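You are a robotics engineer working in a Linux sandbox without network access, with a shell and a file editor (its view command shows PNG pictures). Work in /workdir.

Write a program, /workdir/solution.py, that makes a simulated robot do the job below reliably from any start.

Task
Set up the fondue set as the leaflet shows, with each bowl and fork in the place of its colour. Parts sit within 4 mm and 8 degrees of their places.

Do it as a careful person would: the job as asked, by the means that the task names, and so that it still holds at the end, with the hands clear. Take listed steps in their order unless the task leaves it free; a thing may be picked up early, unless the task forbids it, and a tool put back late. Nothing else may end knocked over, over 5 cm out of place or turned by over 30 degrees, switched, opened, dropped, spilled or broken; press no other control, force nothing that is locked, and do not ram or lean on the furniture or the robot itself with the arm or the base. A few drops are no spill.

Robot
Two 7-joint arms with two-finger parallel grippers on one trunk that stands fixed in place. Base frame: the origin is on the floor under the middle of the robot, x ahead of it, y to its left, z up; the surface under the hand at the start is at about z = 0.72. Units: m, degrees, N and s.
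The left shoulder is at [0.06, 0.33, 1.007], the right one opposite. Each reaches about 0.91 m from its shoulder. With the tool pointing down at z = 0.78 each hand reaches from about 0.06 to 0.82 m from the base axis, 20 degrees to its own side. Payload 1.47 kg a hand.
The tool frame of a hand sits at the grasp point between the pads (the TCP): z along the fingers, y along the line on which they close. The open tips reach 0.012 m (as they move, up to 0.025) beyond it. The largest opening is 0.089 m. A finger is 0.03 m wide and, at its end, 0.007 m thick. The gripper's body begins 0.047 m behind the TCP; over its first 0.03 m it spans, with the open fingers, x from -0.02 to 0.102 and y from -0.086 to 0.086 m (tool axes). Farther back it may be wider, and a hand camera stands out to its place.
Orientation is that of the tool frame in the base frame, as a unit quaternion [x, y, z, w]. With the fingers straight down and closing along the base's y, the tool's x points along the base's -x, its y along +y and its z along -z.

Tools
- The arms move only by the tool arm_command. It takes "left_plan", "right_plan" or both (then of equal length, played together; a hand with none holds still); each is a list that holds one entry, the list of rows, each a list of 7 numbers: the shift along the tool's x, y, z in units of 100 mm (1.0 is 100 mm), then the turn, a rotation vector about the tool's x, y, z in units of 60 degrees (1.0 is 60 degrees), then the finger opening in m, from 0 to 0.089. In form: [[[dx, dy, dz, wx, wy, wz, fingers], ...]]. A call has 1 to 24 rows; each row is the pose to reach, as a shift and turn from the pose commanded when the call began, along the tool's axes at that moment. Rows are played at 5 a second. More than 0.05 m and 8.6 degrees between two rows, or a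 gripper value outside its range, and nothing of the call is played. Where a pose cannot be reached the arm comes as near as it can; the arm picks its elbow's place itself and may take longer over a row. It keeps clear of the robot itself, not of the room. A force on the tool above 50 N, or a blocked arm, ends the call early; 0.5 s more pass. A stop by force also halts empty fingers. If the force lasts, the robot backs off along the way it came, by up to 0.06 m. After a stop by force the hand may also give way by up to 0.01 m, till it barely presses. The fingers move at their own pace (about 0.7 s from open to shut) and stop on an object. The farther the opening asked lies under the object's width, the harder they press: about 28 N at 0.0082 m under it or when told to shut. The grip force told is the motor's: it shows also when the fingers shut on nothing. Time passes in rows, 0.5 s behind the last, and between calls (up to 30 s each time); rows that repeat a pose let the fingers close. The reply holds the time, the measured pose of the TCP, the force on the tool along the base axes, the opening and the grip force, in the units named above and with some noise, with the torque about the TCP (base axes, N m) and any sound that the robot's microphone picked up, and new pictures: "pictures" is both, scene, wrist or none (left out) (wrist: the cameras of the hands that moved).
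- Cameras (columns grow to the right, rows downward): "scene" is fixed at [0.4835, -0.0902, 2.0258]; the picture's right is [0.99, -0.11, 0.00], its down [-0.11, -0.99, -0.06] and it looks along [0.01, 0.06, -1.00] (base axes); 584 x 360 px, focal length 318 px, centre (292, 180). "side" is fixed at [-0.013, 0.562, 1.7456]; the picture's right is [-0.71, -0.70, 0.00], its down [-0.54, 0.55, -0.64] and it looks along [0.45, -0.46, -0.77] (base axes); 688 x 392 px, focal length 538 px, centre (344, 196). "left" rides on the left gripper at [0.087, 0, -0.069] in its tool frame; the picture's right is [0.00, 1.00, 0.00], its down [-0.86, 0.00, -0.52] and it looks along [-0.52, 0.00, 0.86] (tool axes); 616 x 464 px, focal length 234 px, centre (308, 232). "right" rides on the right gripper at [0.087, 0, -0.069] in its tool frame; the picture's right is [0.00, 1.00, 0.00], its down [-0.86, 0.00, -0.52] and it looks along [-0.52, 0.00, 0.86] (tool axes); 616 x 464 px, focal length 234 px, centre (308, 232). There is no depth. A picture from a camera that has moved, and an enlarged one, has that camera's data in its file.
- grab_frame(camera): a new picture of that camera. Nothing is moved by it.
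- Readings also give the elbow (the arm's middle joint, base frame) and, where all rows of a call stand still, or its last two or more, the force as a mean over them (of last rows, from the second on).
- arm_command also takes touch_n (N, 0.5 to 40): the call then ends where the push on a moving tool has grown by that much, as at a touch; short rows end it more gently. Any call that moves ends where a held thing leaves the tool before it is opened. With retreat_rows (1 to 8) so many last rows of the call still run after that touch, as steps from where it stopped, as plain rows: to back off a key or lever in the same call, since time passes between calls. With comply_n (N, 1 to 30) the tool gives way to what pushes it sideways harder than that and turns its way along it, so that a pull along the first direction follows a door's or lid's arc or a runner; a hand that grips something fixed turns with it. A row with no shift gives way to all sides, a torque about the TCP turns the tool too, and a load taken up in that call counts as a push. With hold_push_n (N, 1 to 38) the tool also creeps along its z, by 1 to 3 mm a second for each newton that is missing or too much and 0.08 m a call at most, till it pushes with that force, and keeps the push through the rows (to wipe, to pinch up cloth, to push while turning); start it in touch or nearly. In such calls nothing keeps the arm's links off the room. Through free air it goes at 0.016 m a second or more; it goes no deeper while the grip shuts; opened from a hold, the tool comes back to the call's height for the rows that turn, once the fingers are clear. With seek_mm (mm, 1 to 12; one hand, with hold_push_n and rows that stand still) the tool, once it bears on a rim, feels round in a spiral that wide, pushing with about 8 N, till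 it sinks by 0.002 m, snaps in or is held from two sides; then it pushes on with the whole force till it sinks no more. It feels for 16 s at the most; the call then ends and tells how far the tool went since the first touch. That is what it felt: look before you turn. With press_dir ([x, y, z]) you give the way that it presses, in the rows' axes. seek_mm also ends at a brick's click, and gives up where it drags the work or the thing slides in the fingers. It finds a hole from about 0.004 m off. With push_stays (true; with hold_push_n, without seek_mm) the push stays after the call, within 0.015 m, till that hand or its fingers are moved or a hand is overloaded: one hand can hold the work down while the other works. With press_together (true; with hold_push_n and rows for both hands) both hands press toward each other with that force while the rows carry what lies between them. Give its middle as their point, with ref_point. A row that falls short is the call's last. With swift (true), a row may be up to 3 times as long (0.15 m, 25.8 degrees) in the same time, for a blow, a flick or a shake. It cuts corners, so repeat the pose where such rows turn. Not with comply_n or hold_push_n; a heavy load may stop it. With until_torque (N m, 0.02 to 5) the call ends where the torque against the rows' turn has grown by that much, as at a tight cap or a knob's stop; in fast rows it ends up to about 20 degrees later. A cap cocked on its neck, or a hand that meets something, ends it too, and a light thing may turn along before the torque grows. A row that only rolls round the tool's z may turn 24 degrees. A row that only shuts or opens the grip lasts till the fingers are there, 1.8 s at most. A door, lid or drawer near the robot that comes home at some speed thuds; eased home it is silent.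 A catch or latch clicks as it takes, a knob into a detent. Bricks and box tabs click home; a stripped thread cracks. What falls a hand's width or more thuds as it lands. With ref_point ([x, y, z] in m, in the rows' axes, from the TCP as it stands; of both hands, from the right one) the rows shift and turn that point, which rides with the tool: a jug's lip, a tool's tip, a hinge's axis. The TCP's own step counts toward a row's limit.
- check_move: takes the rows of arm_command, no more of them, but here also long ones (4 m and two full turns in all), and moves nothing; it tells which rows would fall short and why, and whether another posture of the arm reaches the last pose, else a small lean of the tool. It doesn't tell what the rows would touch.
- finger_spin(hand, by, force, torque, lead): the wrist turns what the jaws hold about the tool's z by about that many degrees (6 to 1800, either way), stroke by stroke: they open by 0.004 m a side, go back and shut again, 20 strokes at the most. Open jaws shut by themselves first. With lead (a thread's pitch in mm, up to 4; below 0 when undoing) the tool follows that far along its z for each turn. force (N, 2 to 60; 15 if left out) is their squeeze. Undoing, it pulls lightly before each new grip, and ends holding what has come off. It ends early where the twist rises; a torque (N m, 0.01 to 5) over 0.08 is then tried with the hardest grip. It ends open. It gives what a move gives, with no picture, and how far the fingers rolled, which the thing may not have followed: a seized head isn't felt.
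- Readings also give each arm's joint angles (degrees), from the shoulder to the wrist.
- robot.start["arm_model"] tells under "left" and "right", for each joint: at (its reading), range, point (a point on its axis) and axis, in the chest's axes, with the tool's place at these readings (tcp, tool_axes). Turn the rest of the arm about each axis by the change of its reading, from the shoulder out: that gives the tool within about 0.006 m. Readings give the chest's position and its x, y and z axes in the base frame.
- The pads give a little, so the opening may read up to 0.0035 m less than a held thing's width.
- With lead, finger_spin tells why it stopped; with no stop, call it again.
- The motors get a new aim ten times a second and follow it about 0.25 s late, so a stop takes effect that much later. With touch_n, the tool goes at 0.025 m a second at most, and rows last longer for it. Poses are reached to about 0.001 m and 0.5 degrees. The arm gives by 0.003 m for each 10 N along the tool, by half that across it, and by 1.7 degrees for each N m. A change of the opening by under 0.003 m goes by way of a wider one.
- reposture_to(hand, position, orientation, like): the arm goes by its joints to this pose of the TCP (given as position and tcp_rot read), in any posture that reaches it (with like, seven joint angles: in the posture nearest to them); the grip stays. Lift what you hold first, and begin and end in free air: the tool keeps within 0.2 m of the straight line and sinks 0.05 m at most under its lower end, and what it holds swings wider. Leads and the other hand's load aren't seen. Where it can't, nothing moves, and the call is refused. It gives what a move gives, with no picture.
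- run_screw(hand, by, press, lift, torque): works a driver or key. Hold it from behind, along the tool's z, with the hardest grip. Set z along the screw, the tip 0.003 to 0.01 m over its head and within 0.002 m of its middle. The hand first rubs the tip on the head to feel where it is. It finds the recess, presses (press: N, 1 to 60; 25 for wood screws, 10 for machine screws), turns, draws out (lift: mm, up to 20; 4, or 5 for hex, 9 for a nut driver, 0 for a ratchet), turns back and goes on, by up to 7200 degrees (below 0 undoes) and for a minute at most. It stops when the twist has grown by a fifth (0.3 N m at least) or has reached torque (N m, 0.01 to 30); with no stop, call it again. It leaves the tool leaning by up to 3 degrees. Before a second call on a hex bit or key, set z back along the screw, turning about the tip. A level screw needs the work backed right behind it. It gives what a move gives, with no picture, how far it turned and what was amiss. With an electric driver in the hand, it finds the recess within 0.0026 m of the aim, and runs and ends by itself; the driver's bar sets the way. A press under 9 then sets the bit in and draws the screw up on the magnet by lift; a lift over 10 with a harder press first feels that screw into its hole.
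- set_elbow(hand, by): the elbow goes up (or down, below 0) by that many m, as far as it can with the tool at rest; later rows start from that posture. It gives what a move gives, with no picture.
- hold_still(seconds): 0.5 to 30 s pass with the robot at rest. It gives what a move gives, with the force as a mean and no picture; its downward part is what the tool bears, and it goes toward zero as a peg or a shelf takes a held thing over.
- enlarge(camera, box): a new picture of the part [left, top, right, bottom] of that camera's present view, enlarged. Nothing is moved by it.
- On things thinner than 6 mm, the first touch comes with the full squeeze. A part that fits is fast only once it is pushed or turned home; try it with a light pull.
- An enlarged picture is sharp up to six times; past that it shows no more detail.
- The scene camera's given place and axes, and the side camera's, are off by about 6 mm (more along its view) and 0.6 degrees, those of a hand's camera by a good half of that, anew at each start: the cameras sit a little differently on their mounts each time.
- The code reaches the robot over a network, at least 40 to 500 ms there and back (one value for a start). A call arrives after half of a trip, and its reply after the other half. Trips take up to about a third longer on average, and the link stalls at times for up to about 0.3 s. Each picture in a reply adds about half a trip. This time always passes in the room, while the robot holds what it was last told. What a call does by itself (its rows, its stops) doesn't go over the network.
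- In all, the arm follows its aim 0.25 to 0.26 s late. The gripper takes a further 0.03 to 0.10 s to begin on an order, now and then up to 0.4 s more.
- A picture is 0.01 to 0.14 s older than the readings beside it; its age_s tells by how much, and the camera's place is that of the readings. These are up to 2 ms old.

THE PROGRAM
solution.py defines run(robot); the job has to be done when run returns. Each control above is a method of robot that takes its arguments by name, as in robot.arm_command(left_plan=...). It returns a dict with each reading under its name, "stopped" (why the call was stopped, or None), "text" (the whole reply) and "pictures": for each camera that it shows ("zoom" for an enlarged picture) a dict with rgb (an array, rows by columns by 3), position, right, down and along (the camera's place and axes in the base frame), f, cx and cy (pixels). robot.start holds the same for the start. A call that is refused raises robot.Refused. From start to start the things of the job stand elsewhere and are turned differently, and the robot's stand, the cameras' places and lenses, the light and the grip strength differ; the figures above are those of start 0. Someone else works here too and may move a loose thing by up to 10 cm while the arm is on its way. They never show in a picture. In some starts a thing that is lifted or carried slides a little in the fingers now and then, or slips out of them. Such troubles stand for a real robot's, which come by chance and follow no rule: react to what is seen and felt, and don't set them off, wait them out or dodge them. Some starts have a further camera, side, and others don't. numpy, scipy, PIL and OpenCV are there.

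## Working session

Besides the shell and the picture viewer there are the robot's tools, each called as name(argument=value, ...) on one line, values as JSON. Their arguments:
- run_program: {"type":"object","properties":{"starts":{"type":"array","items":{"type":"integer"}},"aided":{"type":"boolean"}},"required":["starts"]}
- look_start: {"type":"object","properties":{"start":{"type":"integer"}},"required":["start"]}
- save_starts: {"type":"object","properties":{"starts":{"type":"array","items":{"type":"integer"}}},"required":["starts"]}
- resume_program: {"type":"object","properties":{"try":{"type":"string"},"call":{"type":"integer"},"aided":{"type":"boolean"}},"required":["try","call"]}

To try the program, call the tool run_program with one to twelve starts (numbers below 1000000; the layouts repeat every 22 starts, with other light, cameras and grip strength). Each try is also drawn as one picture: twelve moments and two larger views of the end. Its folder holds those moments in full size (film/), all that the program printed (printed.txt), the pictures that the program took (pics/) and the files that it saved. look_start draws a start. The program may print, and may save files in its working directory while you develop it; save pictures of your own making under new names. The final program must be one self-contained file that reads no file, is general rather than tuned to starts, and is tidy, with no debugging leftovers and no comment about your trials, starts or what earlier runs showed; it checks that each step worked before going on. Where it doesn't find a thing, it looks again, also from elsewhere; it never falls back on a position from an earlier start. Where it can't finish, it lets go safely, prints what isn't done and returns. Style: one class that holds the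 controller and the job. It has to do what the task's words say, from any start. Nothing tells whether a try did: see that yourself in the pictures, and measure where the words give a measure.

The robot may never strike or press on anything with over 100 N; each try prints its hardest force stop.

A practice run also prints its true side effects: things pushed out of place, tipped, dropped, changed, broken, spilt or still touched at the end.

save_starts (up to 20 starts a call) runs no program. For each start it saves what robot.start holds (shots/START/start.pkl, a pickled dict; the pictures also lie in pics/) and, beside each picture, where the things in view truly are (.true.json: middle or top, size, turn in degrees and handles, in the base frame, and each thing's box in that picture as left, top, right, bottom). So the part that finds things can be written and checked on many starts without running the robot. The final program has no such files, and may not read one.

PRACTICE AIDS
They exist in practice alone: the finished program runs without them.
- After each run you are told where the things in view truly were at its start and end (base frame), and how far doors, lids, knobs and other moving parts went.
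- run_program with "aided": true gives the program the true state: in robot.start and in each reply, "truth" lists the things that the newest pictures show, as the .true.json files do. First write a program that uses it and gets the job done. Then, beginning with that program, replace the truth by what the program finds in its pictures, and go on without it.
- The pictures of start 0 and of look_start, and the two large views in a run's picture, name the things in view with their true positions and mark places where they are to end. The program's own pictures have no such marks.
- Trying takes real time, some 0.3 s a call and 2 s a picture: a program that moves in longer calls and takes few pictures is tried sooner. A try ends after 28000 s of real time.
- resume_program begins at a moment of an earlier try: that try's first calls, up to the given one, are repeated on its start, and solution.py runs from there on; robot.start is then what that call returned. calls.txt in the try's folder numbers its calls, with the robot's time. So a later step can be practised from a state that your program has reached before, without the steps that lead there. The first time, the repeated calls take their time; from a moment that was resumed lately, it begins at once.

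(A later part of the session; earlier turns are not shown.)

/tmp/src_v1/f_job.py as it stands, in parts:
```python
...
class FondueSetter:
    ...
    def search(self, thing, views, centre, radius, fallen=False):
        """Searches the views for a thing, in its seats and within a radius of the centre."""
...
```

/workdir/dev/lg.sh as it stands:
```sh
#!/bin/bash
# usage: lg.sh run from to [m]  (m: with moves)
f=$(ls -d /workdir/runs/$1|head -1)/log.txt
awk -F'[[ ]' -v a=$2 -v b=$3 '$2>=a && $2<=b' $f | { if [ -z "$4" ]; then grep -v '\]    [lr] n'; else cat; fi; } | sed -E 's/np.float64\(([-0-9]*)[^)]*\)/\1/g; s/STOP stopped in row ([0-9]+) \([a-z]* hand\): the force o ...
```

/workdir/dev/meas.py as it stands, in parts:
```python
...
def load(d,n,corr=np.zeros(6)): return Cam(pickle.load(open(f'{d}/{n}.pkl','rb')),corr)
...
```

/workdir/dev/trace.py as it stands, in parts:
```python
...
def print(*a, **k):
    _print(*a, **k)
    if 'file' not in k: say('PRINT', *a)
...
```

```bash
cd /workdir; cat dev/vv.py; grep -h "SEEK" runs/018_*/log.txt | sed -E 's/.*el [0-9]+ ?//; s/[0-9]+(\.[0-9]+)?/N/g' | sort | uniq -c; grep -n "green fork" runs/018_start100/log.txt | cut -c1-140; grep -n "red fork" runs/018_start102/log.txt | cut -c1-140
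```

```text
# usage: vv.py [-p|-b] [-s scale] start:call ...   (run number from env R) -- views with the fitted outlines
exec(open('/workdir/dev/lib.py').read())
A=sys.argv[1:]; scale=1
if '-s' in A: i=A.index('-s'); scale=float(A[i+1]); del A[i:i+2]
ims=[]
for a in [a for a in A if not a.startswith('-')]:
    s,c=a.split(':'); T,E=load_run(f"{os.environ['R']}_start{s}"); e=min(E,key=lambda e:abs(e[0]['call']-int(c))); v=run_view(e); th=things_from(e[0]['before'])
    for f in e[0]['fits']: th[f[4]].pose=f[2]
    im=v.rgb.copy() if '-p' in A else draw(v,th,scale=1)
    cv2.putText(im,f"{s}:{e[0]['call']}",(5,24),0,0.8,(255,255,0),2); ims.append(im)
    if '-b' in A: ims.append(np.uint8(255*(v.rgb/255.)**0.7))
n=2 if len(ims)<=4 else 3 if len(ims)<=9 else 4
while len(ims)%n: ims.append(0*ims[0])
save(cv2.resize(np.vstack([np.hstack(ims[i:i+n]) for i in range(0,len(ims),n)]),None,fx=scale,fy=scale,interpolation=cv2.INTER_AREA))
     17  
      1 STOP stopped in row N (left hand): it sank and bears again, or is held from two sides; the commanded pose is now the measured one [-N, -N, N, N, N, N, -N]
      4 STOP stopped in row N (left hand): it sank and bears again, or is held from two sides; the commanded pose is now the measured one [-N, -N, N, N, N, N, N]
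      2 STOP stopped in row N (left hand): it sank and bears again, or is held from two sides; the commanded pose is now the measured one [N, N, -N, N, -N, N, -N]
      1 STOP stopped in row N (left hand): it sank and bears again, or is held from two sides; the commanded pose is now the measured one [N, N, -N, N, -N, N, N]
      2 STOP stopped in row N (left hand): it sank and bears again, or is held from two sides; the commanded pose is now the measured one [N, N, -N, N, N, N, -N]
      1 STOP stopped in row N (left hand): it sank and bears again, or is held from two sides; the commanded pose is now the measured one [N, N, N, N, -N, N, -N]
      5 STOP stopped in row N (left hand): it sank and bears again, or is held from two sides; the commanded pose is now the measured one [N, N, N, N, -N, N, N]
      3 STOP stopped in row N (right hand): it sank and bears again, or is held from two sides; the commanded pose is now the measured one [-N, -N, N, N, N, N, -N]
      3 STOP stopped in row N (right hand): it sank and bears again, or is held from two sides; the commanded pose is now the measured one [N, -N, -N, N, -N, N, -N]
      3 STOP stopped in row N (right hand): it sank and bears again, or is held from two sides; the commanded pose is now the measured one [N, N, -N, N, -N, N, N]
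      3 STOP stopped in row N (right hand): it sank and bears again, or is held from two sides; the commanded pose is now the measured one [N, N, -N, N, N, N, -N]
      1 STOP stopped in row N (right hand): it sank and bears again, or is held from two sides; the commanded pose is now the measured one [N, N, -N, N, N, N, N]
      3 STOP stopped in row N (right hand): it sank and bears again, or is held from two sides; the commanded pose is now the measured one [N, N, N, N, -N, N, -N]
      2 STOP stopped in row N (right hand): it sank and bears again, or is held from two sides; the commanded pose is now the measured one [N, N, N, N, -N, N, N]
      1 STOP stopped in row N (right hand): it sank and bears again, or is held from two sides; the commanded pose is now the measured one [N, N, N, N, N, N, -N]
32:[40 146s] accept green fork OK 0.83 moved  [0.6396 0.1948 0.8241] tilt 0.1 yaw 90.0 | err [-0.4 -0.2  0.1] true tilt 0 yaw -90.0
33:[40 146s] seat green fork rack False
297:[246 584s] PLAN green fork left lean 10 width 13 cost 0.06 to ('board', (24, 105, 32), 180) cpu 144
300:[250 590s] accept green fork OK 0.75 moved [ 0.1 -0.2  0.5] [0.6397 0.1946 0.8245] tilt 0.1 yaw 90.0 | err [-0.3 -0.4  0.5] true tilt 0 
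301:[250 590s] seat green fork rack False
307:[256 606s] accept green fork OK 0.54 moved [ 0.3 -0.   0.5] [ 0.577  -0.0493  0.9407] tilt 0.4 yaw 93.4 | err [-0.  -0.3 -0.3] true tilt
315:[263 620s] accept green fork OK 0.79 moved [ 0.1 -0.7  1.2] [ 0.5784 -0.0513  0.8312] tilt 0.1 yaw 93.4 | err [ 0.4 -0.3  1.2] true tilt
316:[263 620s] seat green fork board True
317:[263 620s] DONE green fork
425:[346 812s] accept green fork OK 0.80 moved [ 0.6  0.4 -0.8] [ 0.5785 -0.0507  0.8292] tilt 0.1 yaw 93.3 | err [ 0.5  0.3 -0.8] true tilt
426:[346 812s] seat green fork board True
40:[44 146s] accept red fork OK 0.77 moved  [0.644  0.2514 0.825 ] tilt 0.2 yaw 90.2 | err [-0.  -0.6  1. ] true tilt 0 yaw -90.0
41:[44 146s] seat red fork rack False
347:[288 666s] PLAN red fork left lean 20 width 13 cost 0.39 to ('board', (-72, 105, 32), 180) cpu 141
351:[293 675s] accept red fork OK 0.79 moved [-0.1  0.3  0.5] [0.6439 0.2517 0.8245] tilt 0.0 yaw 90.2 | err [-0.1 -0.3  0.5] true tilt 0 ya
352:[293 675s] seat red fork rack False
359:[300 692s] accept red fork OK 0.55 moved [0.1 0.1 0.5] [ 0.5938 -0.083   0.9415] tilt 0.6 yaw 5.7 | err [-0.2 -0.   0.5] true tilt 0 yaw
369:[309 710s] accept red fork OK 0.83 moved [0.3 0.7 0.5] [ 0.5942 -0.0813  0.8305] tilt 0.1 yaw 5.8 | err [ 0.2 -0.3  0.5] true tilt 0 yaw
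370:[309 710s] seat red fork board True
371:[309 710s] DONE red fork
455:[372 840s] accept red fork OK 0.79 moved [ 0.4 -0.6  0.6] [ 0.5945 -0.0817  0.8306] tilt 0.1 yaw 6.0 | err [ 0.5 -0.7  0.6] true tilt 0 
456:[372 840s] seat red fork board True
```

```bash
cd /workdir; export OMP_NUM_THREADS=1; R=018 python dev/vv.py -p 100:248 100:256 100:261 100:263 102:300 102:307 102:309 105:71 105:78
```

```text
(no output)
```

View /tmp/m.png

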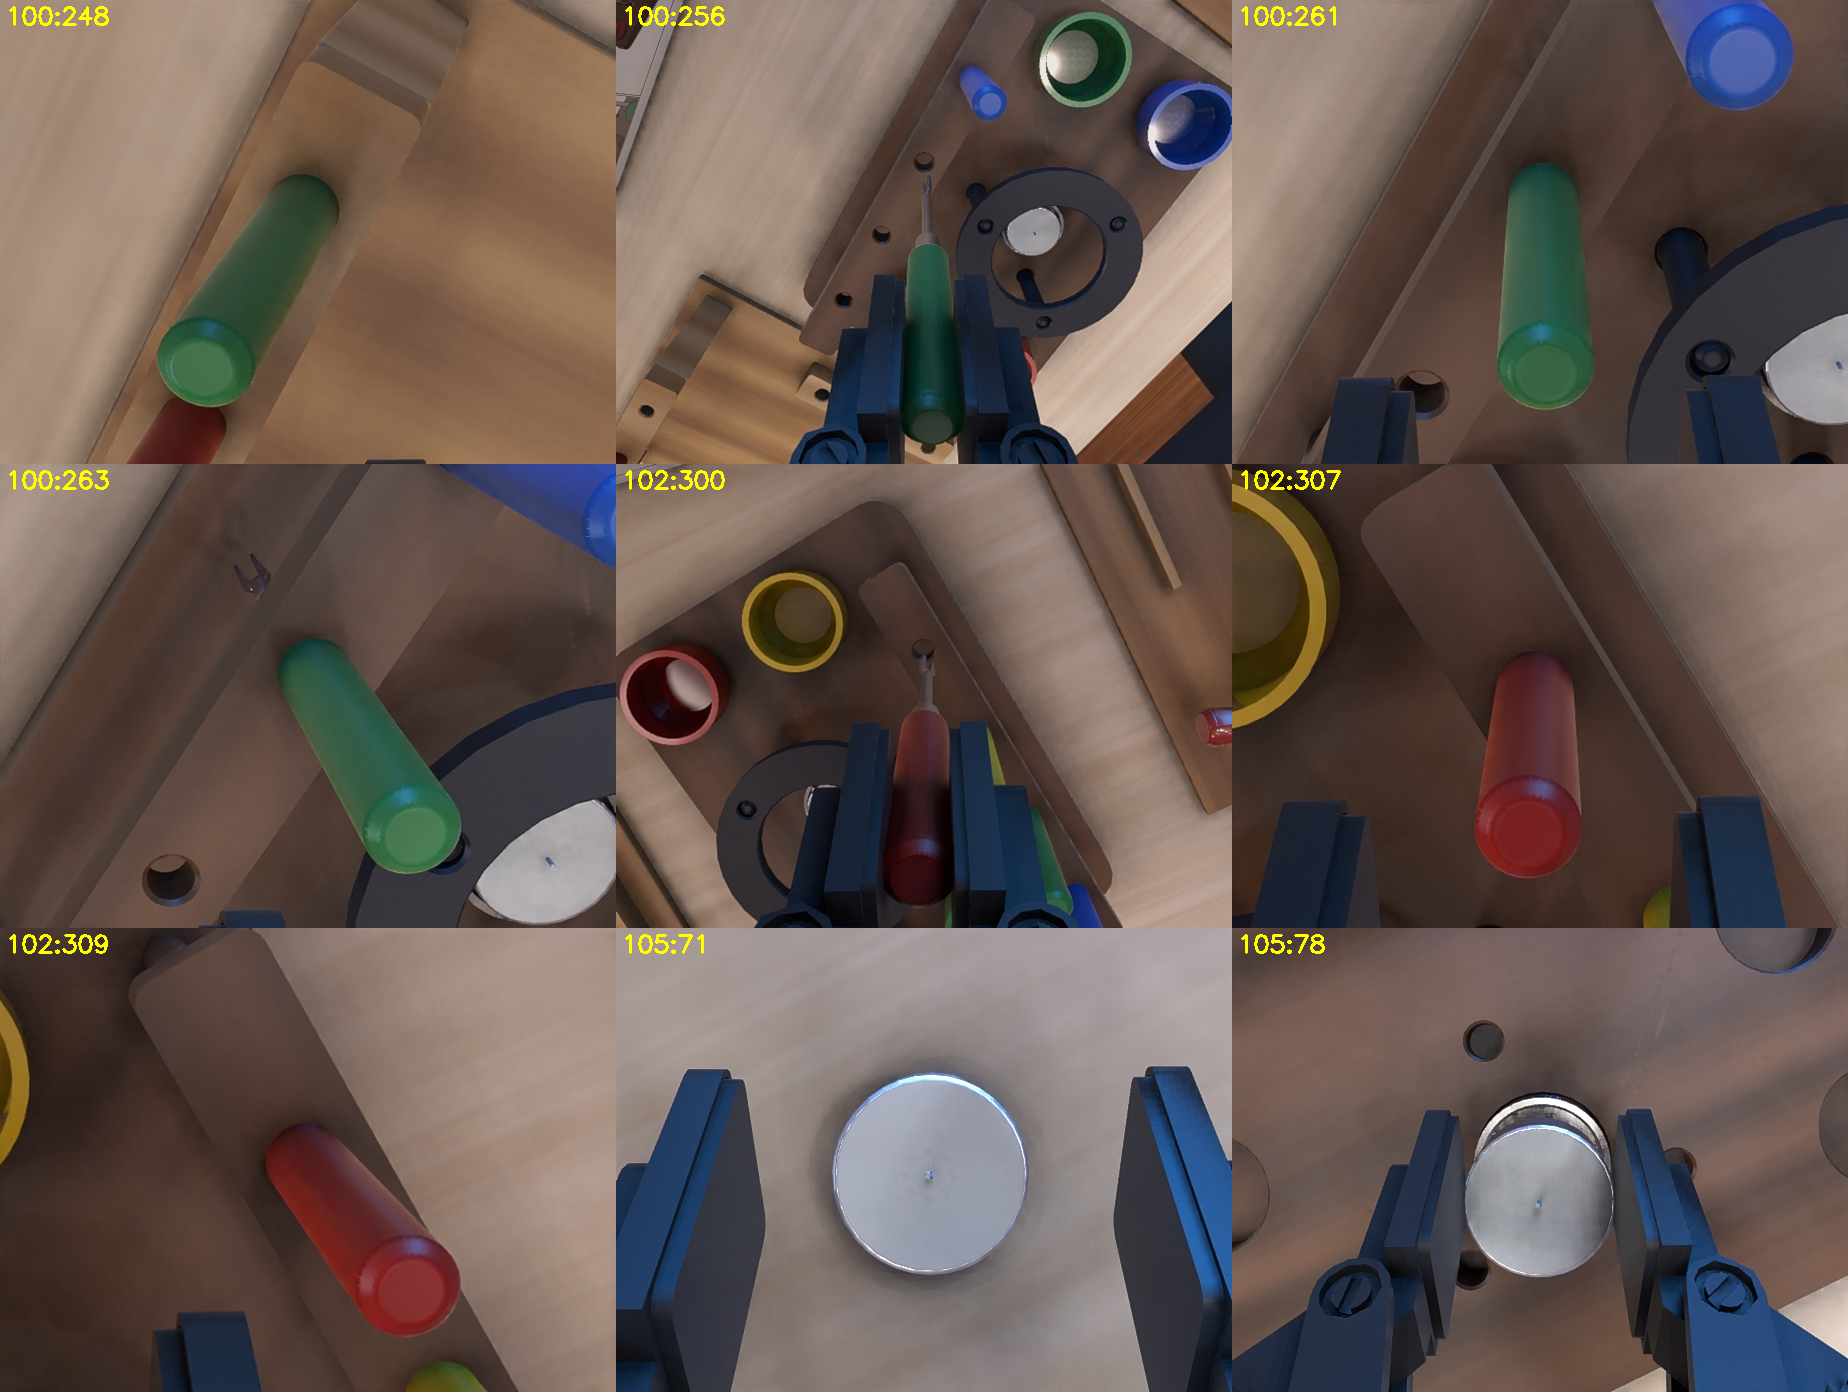

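```bash
cd /workdir; cat > dev/hz.py <<'EOF'
import re,glob,sys,numpy as np
out={}
for d in sorted(d for r in sys.argv[1:] for d in glob.glob(f'/workdir/runs/{r}_*')):
    L=open(d+'/log.txt').read().split('\n'); first=False
    for i,l in enumerate(L):
        m=re.search(r'PLAN (.*?) (left|right) lean (\S+)',l)
        if m: cur,lean=m[1],m[3]
        if ' T20 ' in l and 'set_in' not in L[i+1]: first=True
        m=re.search(r'accept (.*) OK (\S+) moved \[(.*?)\].*tilt (\S+) yaw.*err \[(.*?)\]',l)
        if m and first and m[1]==cur:
            first=False; mv=np.array(m[3].split(),float); e=np.array(m[5].split(),float)
            if np.abs(e).max()<20: out.setdefault(cur.split()[-1],[]).append((e[2],e[2]-mv[2],np.hypot(*e[:2]),np.hypot(*(e-mv)[:2]),float(lean)))
for k,v in out.items():
    v=np.array(v); print(k,len(v),f'z err {v[:,0].mean():.1f}±{v[:,0].std():.1f} (prior {v[:,1].mean():.1f}±{v[:,1].std():.1f}) xy {v[:,2].mean():.1f} max {v[:,2].max():.1f} (prior {v[:,3].mean():.1f} max {v[:,3].max():.1f})','| big',' '.join(f'{a:.1f}({b:.1f})L{l:.0f}' for a,b,_,_,l in v if abs(a)>2 or abs(b)>2.5))
EOF
python dev/hz.py 016 018; W=150 dev/lg.sh 018_start105 141 300 | head -50
```

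```text
cup 25 z err 0.1±0.9 (prior -0.1±2.1) xy 0.7 max 1.5 (prior 0.8 max 2.3) | big -0.5(5.3)L-10 0.4(-3.8)L10 -0.2(-4.6)L-10 0.9(-3.6)L10 -3.6(-4.3)L-10
light 25 z err 1.0±0.8 (prior 0.6±0.4) xy 0.7 max 1.8 (prior 0.8 max 2.4) | big 3.6(0.4)L30
leg 66 z err 0.3±0.4 (prior 0.2±0.3) xy 0.7 max 1.9 (prior 0.9 max 2.4) | big 
ring 22 z err -0.1±0.4 (prior 0.1±0.7) xy 0.7 max 1.1 (prior 1.2 max 2.6) | big 
bowl 87 z err 0.0±0.7 (prior 0.0±0.6) xy 0.9 max 1.7 (prior 0.9 max 3.8) | big 0.7(3.2)L10
fork 83 z err 0.1±0.8 (prior -0.1±0.4) xy 0.7 max 1.6 (prior 0.9 max 3.1) | big -3.3(-0.6)L30 2.2(0.0)L20
pot 20 z err 1.2±0.5 (prior 2.7±2.6) xy 1.1 max 2.8 (prior 1.9 max 5.4) | big 1.7(2.6)L-0 1.5(8.7)L10 1.5(7.0)L10 1.4(7.8)L10 1.5(7.2)L10
lid 22 z err -1.4±0.5 (prior -1.4±0.8) xy 0.8 max 1.3 (prior 0.9 max 1.9) | big -2.2(-2.3)L10 -2.2(-2.0)L-10
142 set_in False left 33.7
142 PRINT Setback: the tea light does not go where it should.
143 set_elbow 0.052 None el 145 -> 96 tool moved 0.1
149 board OK 0.83 moved [0.4 -0.2 0.] [.622 -0.015 0.779] tilt 0.0 | err [0.5 -0. 0.] t 0
149 PLAN tea light right lean 25 width 38 cost 1.04 to ('cup', (0, 0, 16), 60)
152 tea light OK 0.77 moved [-0.8 1.6 -3.] [.604 -.014 .789] tilt 0.2 | err [0.3 -0.8 3.3] t 1
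152 board OK 0.76 moved [-0.2 -0.2 0.] [.622 -.015 0.779] tilt 0.0 | err [0.4 -0.2 0.] t 0
159 set_in False left 32.0
160 set_elbow 0.141 None el 221 -> 181 tool moved 0.5
162 tea light OK 0.84 moved [-0.2 0.4 -1.2] [.602 -.014 .788] tilt 4.6 | err [0.3 -0.5 2.3] t 1
162 board OK 0.74 moved [-0.4 -0.9 0.] [0.622 -.016 0.779] tilt 0.0 | err [-0. -0.1 0.] t 0
163 set_elbow 0.141 None el 212 -> 212 tool moved 0.1
165 SHORT time_s: 546.5 left_position: [.330, .548, 1.1178] left_tcp_rot: [0.965, 0.261, -0.002, 0.0] left_ft_force: [0.2, -0.2, 1.0] left_moment: [-0
166 SHORT time_s: 548.6 left_position: [.330, 0.549, 1.1178] left_tcp_rot: [0.965, 0.261, -0.002, 0.0] left_ft_force: [0.3, 0.9, -0.5] left_moment: [-
167 SHORT time_s: 549.8 left_position: [.330, 0.549, 1.1178] left_tcp_rot: [0.965, 0.261, -0.002, 0.0] left_ft_force: [0.1, 0.5, -0.3] left_moment: [0
168 SHORT time_s: 550.9 left_position: [.330, 0.549, 1.1178] left_tcp_rot: [0.965, 0.261, -0.002, 0.0] left_ft_force: [0.2, -0.6, 0.1] left_moment: [0
169 set_elbow 0.12 None el 196 -> 196 tool moved 0.2
170 SHORT time_s: 552.7 left_position: [.330, 0.549, 1.1178] left_tcp_rot: [0.965, 0.261, -0.002, 0.0] left_ft_force: [-0.2, 0.2, 0.3] left_moment: [-
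171 SHORT time_s: 553.8 left_position: [.330, 0.549, 1.1178] left_tcp_rot: [0.965, 0.261, -0.002, 0.0] left_ft_force: [0.8, 0.2, 0.0] left_moment: [0.
172 SHORT time_s: 555.0 left_position: [.330, 0.549, 1.1178] left_tcp_rot: [0.965, 0.261, -0.002, 0.0] left_ft_force: [0.0, 0.0, -1.7] left_moment: [0
173 SHORT time_s: 556.1 left_position: [.330, .548, 1.1178] left_tcp_rot: [0.965, 0.261, -0.002, 0.0] left_ft_force: [0.0, -0.1, -0.1] left_moment: [-
174 SHORT time_s: 557.2 left_position: [.330, 0.549, 1.1178] left_tcp_rot: [0.965, 0.261, -0.002, 0.0] left_ft_force: [0.9, 0.5, 0.4] left_moment: [0.
175 set_elbow 0.121 None el 194 -> 193 tool moved 0.2
176 SHORT time_s: 559.4 left_position: [.330, .548, 1.1179] left_tcp_rot: [0.965, 0.261, -0.002, 0.0] left_ft_force: [-0.4, -0.4, -0.6] left_moment: [
177 SHORT time_s: 560.6 left_position: [.330, 0.549, 1.1178] left_tcp_rot: [0.965, 0.261, -0.002, 0.0] left_ft_force: [0.5, 0.7, -0.3] left_moment: [-
178 SHORT time_s: 561.7 left_position: [.330, 0.549, 1.1178] left_tcp_rot: [0.965, 0.261, -0.002, 0.0] left_ft_force: [0.5, -0.2, 0.4] left_moment: [0
179 SHORT time_s: 562.8 left_position: [.330, 0.549, 1.1178] left_tcp_rot: [0.965, 0.261, -0.002, 0.0] left_ft_force: [0.4, -0.1, 0.4] left_moment: [0
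180 SHORT time_s: 563.7 left_position: [.330, 0.549, 1.1178] left_tcp_rot: [0.965, 0.261, -0.002, 0.0] left_ft_force: [0.8, 0.6, -0.1] left_moment: [0
180 PRINT Setback: the right hand found no way.
181 set_elbow 0.107 None el 182 -> 178 tool moved 0.4
184 set_elbow 0.127 None el 252 -> 67 tool moved 0.3
187 board OK 0.84 moved [0.3 0.1 0.] [.622 -0.016 0.779] tilt 0.0 | err [0.3 -0. 0.] t 0
187 PLAN tea light right lean 29 width 38 cost 0.75 to ('cup', (0, 0, 16), 60)
188 set_elbow 0.138 None el 264 -> 42 tool moved 0.7
190 SHORT time_s: 588.3 left_position: [.330, 0.549, 1.1178] left_tcp_rot: [0.965, 0.261, -0.002, 0.0] left_ft_force: [0.0, 0.0, -0.2] left_moment: [-
191 SHORT time_s: 589.7 left_position: [.330, 0.549, 1.1178] left_tcp_rot: [0.965, 0.261, -0.002, 0.0] left_ft_force: [-0.6, 0.6, 0.5] left_moment: [0
192 SHORT time_s: 591.2 left_position: [.330, 0.549, 1.1178] left_tcp_rot: [0.965, 0.261, -0.002, 0.0] left_ft_force: [0.0, -0.3, 0.6] left_moment: [0
193 SHORT time_s: 592.7 left_position: [.330, 0.549, 1.1178] left_tcp_rot: [0.965, 0.261, -0.002, 0.0] left_ft_force: [0.4, 0.0, -0.1] left_moment: [-
194 SHORT time_s: 594.2 left_position: [.330, .548, 1.1179] left_tcp_rot: [0.965, 0.261, -0.002, 0.0] left_ft_force: [0.8, 0.1, -0.4] left_moment: [0.
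195 set_elbow 0.132 None el 207 -> 202 tool moved 0.4
196 SHORT time_s: 596.0 left_position: [.330, 0.549, 1.1178] left_tcp_rot: [0.965, 0.261, -0.002, 0.0] left_ft_force: [0.1, -0.1, 0.5] left_moment: [0
197 SHORT time_s: 597.8 left_position: [.330, 0.549, 1.1178] left_tcp_rot: [0.965, 0.261, -0.002, 0.0] left_ft_force: [0.5, 0.0, 0.3] left_moment: [0.
198 SHORT time_s: 598.6 left_position: [.330, 0.549, 1.1178] left_tcp_rot: [0.965, 0.261, -0.002, 0.0] left_ft_force: [-0.1, 1.0, -0.1] left_moment: [
199 SHORT time_s: 599.7 left_position: [.330, 0.549, 1.1178] left_tcp_rot: [0.965, 0.261, -0.002, 0.0] left_ft_force: [0.4, -0.5, 0.5] left_moment: [0
200 SHORT time_s: 600.5 left_position: [.330, 0.549, 1.1178] left_tcp_rot: [0.965, 0.261, -0.002, 0.0] left_ft_force: [0.0, -0.5, 0.3] left_moment: [-
201 set_elbow 0.113 None el 189 -> 190 tool moved 0.3
202 SHORT time_s: 602.7 left_position: [.330, 0.549, 1.1178] left_tcp_rot: [0.965, 0.261, -0.002, 0.0] left_ft_force: [0.0, 0.2, -0.2] left_moment: [-
203 SHORT time_s: 603.5 left_position: [.330, 0.549, 1.1178] left_tcp_rot: [0.965, 0.261, -0.002, 0.0] left_ft_force: [0.6, 0.3, -1.1] left_moment: [-
204 SHORT time_s: 604.7 left_position: [.330, 0.549, 1.1178] left_tcp_rot: [0.965, 0.261, -0.002, 0.0] left_ft_force: [-0.4, 0.9, 0.8] left_moment: [0
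205 SHORT time_s: 606.2 left_position: [.330, 0.549, 1.1178] left_tcp_rot: [0.965, 0.261, -0.002, 0.0] left_ft_force: [-0.1, -1.3, 0.0] left_moment: [
```

```bash
cd /workdir; grep -E '^\[(14[3-9]|15[0-3]|159|16[0-6]) ' runs/018_start105/log.txt | grep -v accept | sed -E 's/SHORT.*\] (\[[-0-9., ]*\])$/SHORT \1/; s/ +/ /g; s/np.float64//g' | cut -c1-170; sed -n 1,4p runs/018_start105/calls.txt | cut -c1-300; grep -n '^ *16[4-6]' runs/018_start105/calls.txt | cut -c1-600; grep -E '^\[165 ' runs/018_start105/log.txt | tail -1 | cut -c200-
```

```text
[143 470s] set_elbow 0.052 None el 145 -> 96 tool moved 0.1
[144 471s] r n24 at [0.5232 0.0124 0.9645] [16.3 28.6 0. ] miss [ 1.9 -1. 0.3] 0.2 w 37.3 F [-0.2, 0.3, -0.2] el 27 
[145 476s] r n10 at [0.4956 0.0206 1.0147] [-15.6 29.9 -0.1] miss [-0.2 -0.3 0. ] 0.2 w 37.3 F [-0.6, -0.6, 0.4] el 53 
[147 479s] r n24 at [ 0.5657 -0.1031 1.0149] [53.3 30.2 0. ] miss [0.5 0.3 0.2] 0.3 w 37.3 F [-0.3, -0.3, -0.3] el 9 
[148 484s] r n10 at [ 0.586 -0.1409 1.0146] [74.2 30.1 -0.2] miss [-0.4 0.2 -0.1] 0.3 w 37.3 F [0.1, 0.1, -0.5] el 25 
[149 487s] PLAN tea light right lean 25 width 38 cost 1.04 to ('cup', (0, 0, 16), 60) cpu 133
[150 487s] r n24 at [ 0.5963 -0.0539 0.8754] [-17.7 26.5 -0.6] miss [-1.7 -0.8 -0.4] 0.3 w 37.3 F [0.1, 0.6, -0.3] el 77 
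[151 493s] r n13 at [ 0.6052 -0.0147 0.8166] [-58.5 24.6 -0.2] miss [ 1.7 -1.8 4.5] 2.1 w 37.3 F [0.1, 0.2, 0.7] el 210 
[153 496s] r n4 T4 at [ 0.6017 -0.0159 0.7952] [-60.1 24.5 -0.2] miss [-2.4 -1.1 -1. ] 0.6 w 37.3 F [0.7, 0.6, -0.1] el 218 
[159 537s] r n4 T20 at [ 0.6009 -0.0167 0.8142] [-54.8 24.9 0.5] miss [-0.2 -0.8 -1. ] 0.0 w 37.3 F [0.1, -0.5, 0.2] el 221 
[159 539s] set_in False left 32.0
[160 539s] set_elbow 0.141 None el 221 -> 181 tool moved 0.5
[161 540s] r n4 at [ 0.6029 -0.0157 0.8159] [-60.5 24.4 0.1] miss [-1.2 -0.9 0.7] 0.4 w 37.3 F [-0.1, -0.3, 0.5] el 212 
[163 543s] set_elbow 0.141 None el 212 -> 212 tool moved 0.1
[164 544s] r n4 at [ 0.6027 -0.0155 0.8159] [-60.6 24.9 0.4] miss [ 0.2 -1.1 -0.5] 4.2 w 37.3 F [-0.5, -0.6, 0.7] el 213 
[165 545s] r n7 T8 at [ 0.6034 -0.0176 0.8236] [-61.1 24.9 0.3] miss [ 0.7 -2.1 -42.3] 0.5 w 37.3 F [0.7, -0.4, -0.5] el 211 
[165 545s] SHORT time_s: 546.5 left_position: [0.3304, 0.5489, 1.1178] left_tcp_rot: [0.965, 0.261, -0.002, 0.0] left_ft_force: [0.2, -0.2, 1.0] left_moment: [-0.01, 0.0,
[166 546s] r n7 T8 at [ 0.6022 -0.0188 0.8605] [-61.1 24.9 0.3] miss [ -1.2 -1.2 -13.1] 0.0 w 37.3 F [0.2, 0.6, 0.3] el 200 
[166 546s] SHORT time_s: 548.6 left_position: [0.3304, 0.549, 1.1178] left_tcp_rot: [0.965, 0.261, -0.002, 0.0] left_ft_force: [0.3, 0.9, -0.5] left_moment: [-0.01, 0.02,
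1 4.1 s reposture_to
2 7.5 s reposture_to
3 9.7 s arm_command
4 9.8 s enlarge
164:164 545.3 s arm_command
165:165 546.5 s arm_command
166:166 548.6 s arm_command
_gripper_force: 0.1 left_joint angles: [-150.5, 40.7, 136.0, 113.8, -27.1, 97.3, 19.9] left_elbow: [-0.0619, 0.4424, 1 [175.0, -80.0, -92.0, 78.0, -99.0, 107.0, 132.0]
```

```bash
cd /workdir; python - <<'EOF'
import pickle,glob,numpy as np,re
for d in sorted(glob.glob('runs/01[45678]_*')):
    try: V=pickle.load(open(d+'/trace.pkl','rb'))['views']
    except Exception as e: continue
    first={}; done=set(); out=[]
    for v in V:
        if v['held']: done.add(v['held'].split()[-1] if 'bowl' not in v['held'] else v['held'].split()[0])
        for t in v['truth'] or []:
            n=t['name']
            if 'leg' in n or 'fork' in n: continue
            key={'candle cup':'cup','tea light':'light','pot ring':'ring','fondue pot':'pot','fondue lid':'lid'}.get(n,n.split()[0])
            c=np.array(t['centre'])
            if n not in first: first[n]=c
            elif key not in done and n not in done and np.linalg.norm((c-first[n])[:2])>0.012:
                if abs(c[2]-first[n][2])<0.012 and v['held'] is None: out.append(f"{n}@{v['call']} {first[n][:2].round(2)} by {((c-first[n])[:2]*1000).round()}")
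                done.add(n)
    s=open(d+'/log.txt').read()
    if out or 'SHORT' in s: print(d[5:],'; '.join(out),'| SHORT',s.count('SHORT'))
print(len(glob.glob('runs/01[45678]_*')))
S=pickle.load(open('shots/0/start.pkl','rb')); print(S['arm_model']['right']['range'])
EOF
```

```text
015_start4 yellow dip bowl@256 [ 0.45 -0.05] by [-24. -28.] | SHORT 0
016_start1 tea light@64 [ 0.58 -0.58] by [-68. -37.] | SHORT 0
016_start8 yellow dip bowl@198 [0.5  0.15] by [-38. -48.] | SHORT 0
017_start46 green dip bowl@637 [0.48 0.38] by [-37. -26.]; red dip bowl@703 [0.41 0.28] by [  9. -28.]; fondue lid@1293 [ 0.62 -0.48] by [-47.  72.] | SHORT 0
017_start48 tea light@105 [ 0.58 -0.66] by [-34. 181.]; blue dip bowl@839 [0.44 0.22] by [  93. -270.] | SHORT 2
017_start49 blue dip bowl@280 [0.35 0.26] by [ 200. -107.]; yellow dip bowl@343 [0.57 0.25] by [ -11. -395.]; red dip bowl@372 [0.78 0.29] by [ -89. -495.] | SHORT 0
017_start50 pot ring@249 [ 0.6  -0.28] by [-63. 217.]; blue dip bowl@520 [0.34 0.18] by [ 16. -54.]; yellow dip bowl@644 [0.56 0.24] by [ 10. -77.]; red dip bowl@729 [0.41 0.32] by [ 141. -199.] | SHORT 0
017_start51 blue dip bowl@491 [0.53 0.42] by [  -5. -116.]; green dip bowl@535 [0.84 0.36] by [-6. 46.]; yellow dip bowl@601 [0.43 0.28] by [ 10. -24.]; red dip bowl@660 [0.74 0.43] by [-68. -60.] | SHORT 3
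017_start53 candle cup@69 [ 0.54 -0.4 ] by [-38. 260.] | SHORT 2
017_start54 blue dip bowl@934 [0.63 0.3 ] by [-169. -328.]; yellow dip bowl@1100 [0.42 0.34] by [ 175. -185.] | SHORT 3
017_start56 tea light@77 [ 0.71 -0.28] by [-29.  16.]; red dip bowl@355 [0.33 0.13] by [ 30. -14.] | SHORT 0
018_start102 fondue lid@342 [ 0.63 -0.41] by [-11. -39.] | SHORT 0
018_start105  | SHORT 72
018_start106 blue dip bowl@162 [0.77 0.43] by [-62.  14.] | SHORT 0
018_start97 blue dip bowl@176 [0.84 0.31] by [ 86. -21.] | SHORT 9
018_start98 green dip bowl@197 [0.39 0.07] by [41. 63.] | SHORT 0
018_start99 blue dip bowl@183 [0.46 0.41] by [-29.  -4.] | SHORT 0
52
[[-175.0, 175.0], [-116.0, 118.0], [-175.0, 175.0], [-3.0, 181.0], [-175.0, 175.0], [-95.0, 178.0], [-175.0, 175.0]]
```

```bash
cd /workdir; ls start0 start0/pics runs/018_start100 runs/018_start100/film; python -c "
import json; T=json.load(open('shots/0/pics/000_side.true.json')); print(T.keys()); print([t for t in T['things'] if 'fork' in t['name']][0]); print({k:v for k,v in T.items() if k!='things'})"
```

```text
runs/018_start100:
calls.txt
film
film.png
log.txt
pics
printed.txt
solution.py
trace.pkl

runs/018_start100/film:
00_0s.png
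01_27s.png
02_74s.png
03_134s.png
04_202s.png
05_253s.png
06_299s.png
07_371s.png
08_461s.png
09_576s.png
10_719s.png
11_819s.png

start0:
pics

start0/pics:
000_left.json
000_left.png
000_right.json
000_right.png
000_scene.json
000_scene.png
000_side.json
000_side.png
dict_keys(['time_s', 'things'])
{'name': 'red fondue fork', 'centre': [0.64, 0.245, 0.824], 'size': [0.013, 0.013, 0.156], 'yaw': -90.0, 'tilt': 0, 'foot_top_z': [0.746, 0.902], 'box': [220, 204, 236, 251]}
{'time_s': 0.0}
```

View /workdir/runs/018_start100/film.png

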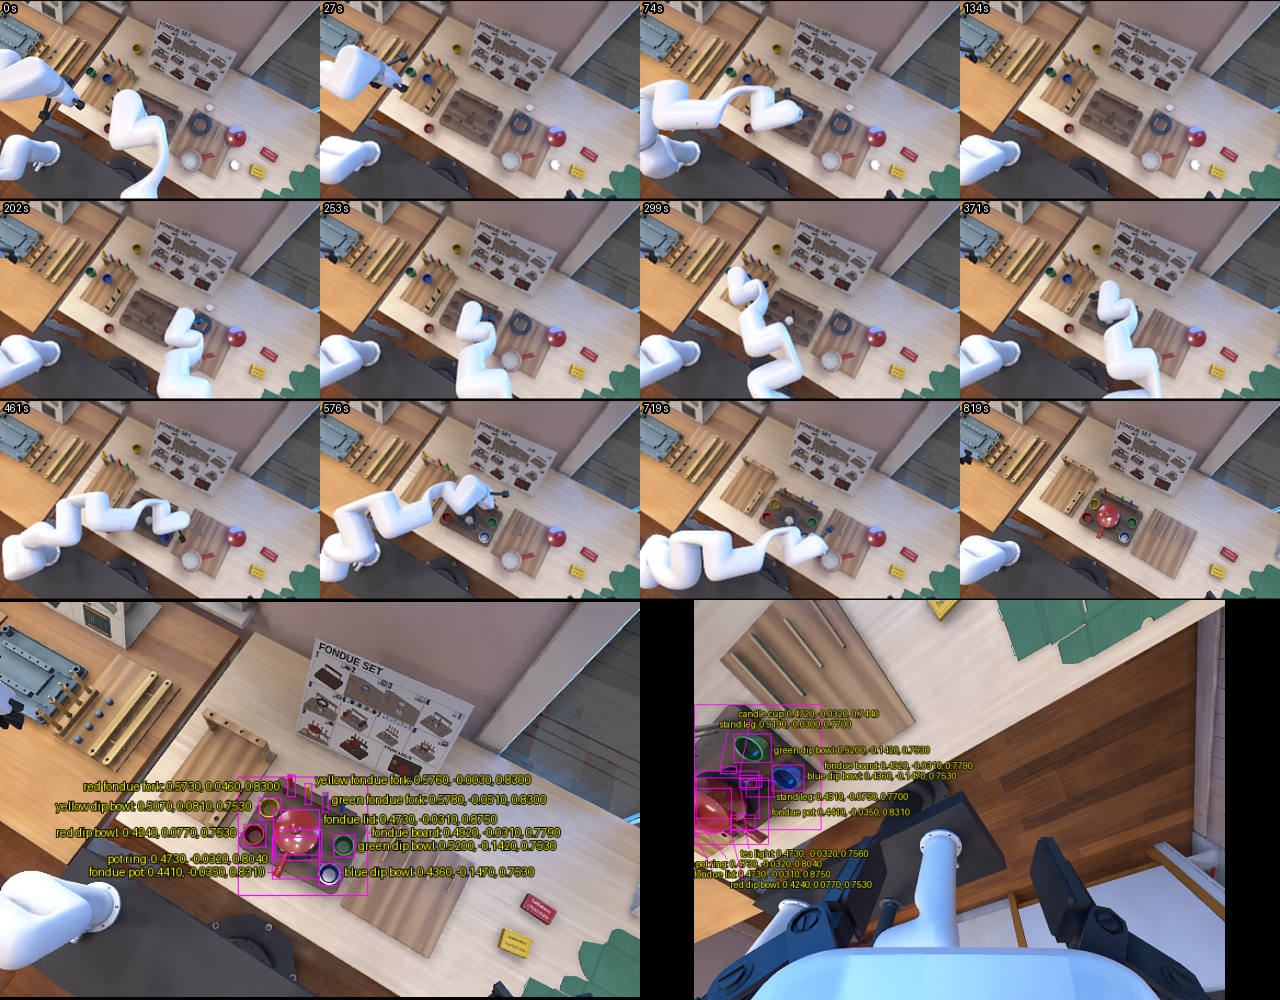

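```bash
cd /workdir; python - <<'EOF'
import re,glob
for d in sorted(glob.glob('runs/018_*')+glob.glob('runs/016_*')):
    L=open(d+'/log.txt').read().split('\n')
    for i,l in enumerate(L):
        m=re.search(r'PLAN (\w+) fork (\w+) lean (\S+)',l)
        if not m or m[1]=='blue': continue
        j=next((j for j in range(i,len(L)) if 'DONE' in L[j]),None)
        if not j: continue
        S=L[i:j]; sp=[(k,float(x[2])-float(x[1])) for k,s in enumerate(S) if (x:=re.search(r'accept \w+ fork OK.*\] tilt \S+ yaw (\S+) \|.*yaw (\S+)',s))]
        w=lambda a:(a+90)%180-90
        if len(sp)==3 and (abs(w(sp[2][1]-sp[1][1]))>4 or abs(w(sp[1][1]-sp[0][1]))>4):
            print(d[5:],m[0],[round(w(s[1])) for s in sp]); a=1 if abs(w(sp[2][1]-sp[1][1]))>4 else 0
            for s in S[sp[a][0]+1:sp[a+1][0]][:8]:
                if 'accept' not in s and 'seat' not in s: print('    ',re.sub(r' +',' ',re.sub(r'STOP stopped in row (\d+).*',r'STOP\1',s)).split('s]')[1][:125])
EOF
```

```text
016_start16 PLAN yellow fork left lean 20 [0, 1, 6]
      l n3 T4 at [ 0.5905 -0.1609 0.9927] [-35.3 19.8 0.4] miss [ 0.3 0.2 -0.1] 0.4 w 13.0 F [0.2, -0.5, -0.7] el 18 
      l n22 T4 at [ 0.5914 -0.1617 0.9131] [-35.6 19.7 -0.1] miss [ 1.2 -0.6 19.3] 0.2 w 13.0 F [-0.1, -0.8, -0.9] el 15 STOP18
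      l n7 SEEK at [ 0.59 -0.1614 0.9003] [-33.9 20. -0. ] miss [ -1.4 0.3 -12.8] 1.7 w 12.6 F [2.9, 1.4, 3.8] el 15 
      l n3 T4 at [ 0.59 -0.1611 0.9002] [-34.7 20.1 0. ] miss [0. 0.3 6.4] 0.8 w 12.6 F [0.4, -0.4, 0.4] el 15 STOP3
      set_in True left -0.6
      l n3 at [ 0.59 -0.1612 0.9002] [-34.6 20.1 0.1] miss [ 0. -0.1 -0. ] 0.2 w 26.3 F [-0.1, 0.3, -0.3] el 15 
      l n8 T15 at [ 0.5902 -0.1606 0.9658] [-34.7 20.1 0. ] miss [ 0.2 0.5 -0.8] 0.0 w 26.3 F [0.3, 0.2, -0.3] el 14 
016_start27 PLAN green fork left lean -0 [0, 0, 7]
      l n4 T4 at [ 0.5028 -0.0042 0.9893] [-65.1 0.1 0.2] miss [-0.3 0.5 0.5] 0.3 w 12.8 F [-1.0, 0.4, -0.1] el 64 
      l n22 T4 at [ 0.5036 -0.0052 0.9098] [-65.1 -0.3 0.2] miss [ 0.5 -0.5 20. ] 0.3 w 12.8 F [-0.5, 0.3, 0.2] el 82 STOP19
      l n7 SEEK at [ 0.5045 -0.0055 0.8968] [-64.2 0.1 -0.4] miss [ 0.9 -0.3 -13. ] 1.2 w 12.8 F [-4.7, 1.7, 4.9] el 77 
      l n3 T4 at [ 0.5047 -0.0058 0.8969] [-64.5 -0. -0.4] miss [ 0.2 -0.3 7.1] 0.4 w 12.8 F [-1.9, 0.6, 0.7] el 77 STOP2
      set_in True left 0.1
      l n3 at [ 0.5057 -0.0059 0.8968] [-65. 0.2 0.1] miss [ 1. -0.1 -0.1] 0.7 w 27.0 F [0.1, 0.1, 0.0] el 81 
      l n8 T15 at [ 0.5045 -0.0053 0.9631] [-64.5 0.1 -0.4] miss [-0.6 0.3 -0.1] 0.1 w 27.0 F [-0.5, 0.6, 0.4] el 66 
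016_start27 PLAN yellow fork left lean -0 [0, 0, -16]
      l n3 T4 at [ 0.5012 -0.0527 0.9893] [-4.6 -0.1 0.2] miss [ 0.2 -0.4 0.4] 0.2 w 12.6 F [-0.8, 0.1, -0.3] el 72 
      l n22 T4 at [ 0.5008 -0.0525 0.897 ] [-4.5 0.2 0. ] miss [-0.2 -0.2 7.1] 0.4 w 12.6 F [0.6, 0.1, 1.1] el 83 STOP22
      set_in True left 0.1
      l n3 at [ 0.5009 -0.0525 0.8971] [-4.5 0.1 0. ] miss [0.1 0. 0.1] 0.1 w 26.3 F [0.2, -0.8, -0.9] el 83 
      l n8 T15 at [ 0.5003 -0.0522 0.9633] [-4.6 0.2 0. ] miss [-0.5 0.3 0.2] 0.1 w 26.3 F [-0.4, 0.3, 0.4] el 75 
      l n6 at [ 0.505 -0.0028 0.9835] [-4.5 0.1 0. ] miss [ 0.7 -0.4 0.2] 0.2 w 26.3 F [0.8, 0.7, -0.2] el 60 
018_start100 PLAN green fork left lean 10 [0, 0, -23]
      l n3 T4 at [ 0.5777 -0.0488 0.991 ] [-56.6 9.8 -0.1] miss [ 0.5 0.5 -0.3] 0.1 w 12.7 F [0.8, 0.0, 0.3] el 49 
      l n22 T4 at [ 0.5772 -0.0499 0.8993] [-56.7 10.2 0.3] miss [-0. -0.6 7. ] 0.4 w 12.7 F [-0.4, -0.3, 0.8] el 57 STOP21
      set_in True left 0.0
      l n3 at [ 0.5772 -0.0499 0.8993] [-56.7 10.2 0.3] miss [0. 0. 0.] 0.0 w 26.7 F [-0.3, -0.2, -0.7] el 57 
      l n8 T15 at [ 0.5782 -0.051 0.9649] [-56.6 10.3 0.3] miss [ 1.3 -0.9 -0.7] 0.2 w 26.7 F [0.2, 0.8, 0.0] el 49 
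      l n4 at [ 0.6192 -0.0239 0.9846] [-56.7 10.2 0.3] miss [-0.7 -0.5 -0.6] 0.2 w 26.7 F [-0.3, 0.4, -0.1] el 49 
018_start102 PLAN red fork left lean 20 [0, 17, 17]
      l n3 T4 at [0.6422 0.2492 0.9409] [60.5 20. 0.1] miss [-0.1 0.2 -0.2] 0.3 w 26.6 F [0.2, 0.3, -0.6] el 36 
      l n6 T4 at [0.642 0.2492 0.8955] [60. 20.1 -0. ] miss [-0.3 0.2 0.4] 0.2 w 26.6 F [0.3, -0.6, 0.1] el 43 
      l n3 at [0.642 0.2491 0.8957] [60. 20.1 -0. ] miss [ 0. -0.1 0.2] 0.0 w 12.8 F [0.5, 1.0, 0.5] el 43 
      l n13 T20 at [0.6426 0.2493 1.0064] [60. 20.1 -0. ] miss [ 0.6 0.2 -0.3] 0.0 w 12.8 F [0.8, 0.6, -0.8] el 32 
      l n24 at [ 0.5935 -0.0676 1.0136] [-20.5 20.1 -0.2] miss [ 1. -0. 1.2] 0.4 w 12.8 F [-0.1, 0.0, 0.3] el 3 
      l n3 at [ 0.5904 -0.081 1.0129] [-24.1 20.1 -0.3] miss [ 0. -0.2 0.2] 0.3 w 12.8 F [0.4, -0.9, -0.2] el 6 
018_start103 PLAN yellow fork left lean -0 [0, -14, -14]
      l n3 T4 at [0.6094 0.3704 0.9375] [-56.2 -0. 0. ] miss [-0.4 -1. 0.6] 0.0 w 27.0 F [0.9, -0.7, -0.2] el 8 
      l n6 T4 at [0.609 0.3709 0.8903] [-56.2 -0. 0. ] miss [-0.8 -0.5 -0.6] 0.0 w 27.0 F [0.1, 0.4, -0.2] el 8 
      l n3 at [0.6092 0.371 0.8903] [-56.2 0.1 0.1] miss [0.2 0.1 0. ] 0.1 w 13.0 F [1.4, -0.2, 0.1] el 8 
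      l n13 T20 at [0.6092 0.371 1.0023] [-56.2 -0.1 0.1] miss [0. 0. 1.] 0.2 w 13.0 F [0.0, 0.8, -1.1] el 9 
      l n24 at [0.5439 0.1636 1.0057] [-3.9 -0.2 0.2] miss [0.4 0.2 0.5] 0.3 w 12.4 F [-0.5, -0.2, 0.0] el 7 
      l n19 at [0.4977 0.0157 1.0072] [32.9 0.1 -0.1] miss [ 0.7 -0.6 -0.1] 0.2 w 12.4 F [0.0, 0.0, 0.4] el 14 
018_start106 PLAN green fork left lean 10 [0, 0, 11]
      l n3 T4 at [0.5888 0.0164 0.9931] [-51.9 9.9 0.1] miss [-0.7 0.3 0.3] 0.2 w 12.7 F [0.3, -0.3, 0.6] el 9 
      l n22 T4 at [0.5886 0.0151 0.914 ] [-51.9 10.1 0.3] miss [-0.9 -1. 20.2] 0.3 w 12.7 F [-0.2, -0.1, 1.0] el 10 STOP19
      l n7 SEEK at [0.5907 0.015 0.9006] [-52.3 10.3 -0.4] miss [ 2.1 -0.1 -13.4] 0.9 w 12.7 F [0.3, 0.3, 2.5] el 7 
      l n3 T4 at [0.5905 0.0149 0.9006] [-51.7 10.3 -0.5] miss [-0.2 -0.1 6.8] 0.5 w 12.7 F [0.7, -0.8, 1.2] el 7 STOP3
      set_in True left -0.2
      l n3 at [0.5906 0.0148 0.9006] [-51.7 10.3 -0.5] miss [ 0.1 -0.1 0. ] 0.0 w 26.5 F [-0.1, 0.1, -0.7] el 7 
      l n8 T15 at [0.5916 0.0154 0.9657] [-51.7 10.3 -0.5] miss [0.7 0.2 0.3] 0.0 w 26.5 F [0.5, -0.2, 0.2] el 5 
018_start94 PLAN green fork left lean 10 [0, 0, 5]
      l n3 T4 at [ 0.496 -0.1216 0.9894] [-62.2 10.1 -0.2] miss [ 0.2 -0.3 -1.5] 0.2 w 12.6 F [0.1, -0.4, 0.3] el 34 
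      l n22 T4 at [ 0.4974 -0.1211 0.9124] [-62.1 9.9 -0.4] miss [ 1.6 0.2 20.5] 0.3 w 12.6 F [-0.4, 1.0, 0.0] el 37 STOP19
      l n7 SEEK at [ 0.4976 -0.1207 0.8993] [-61.4 10.4 -0.7] miss [ 0.2 0.4 -13.1] 0.9 w 12.4 F [0.0, -1.5, 2.5] el 42 
      l n3 T4 at [ 0.4972 -0.1205 0.8994] [-61.8 10.3 -0.5] miss [-0.4 0.2 7.5] 0.5 w 12.4 F [0.5, -0.8, 0.0] el 42 STOP2
      set_in True left 0.5
      l n3 at [ 0.4984 -0.1196 0.8995] [-61.9 10.3 -0.7] miss [1.2 0.9 0.1] 0.2 w 26.6 F [-0.3, -0.9, -0.2] el 41 
      l n8 T15 at [ 0.4959 -0.1201 0.9645] [-62. 10. -0.3] miss [-1.8 0.1 -1.6] 0.4 w 26.6 F [-0.4, 0.1, -1.1] el 35 
```

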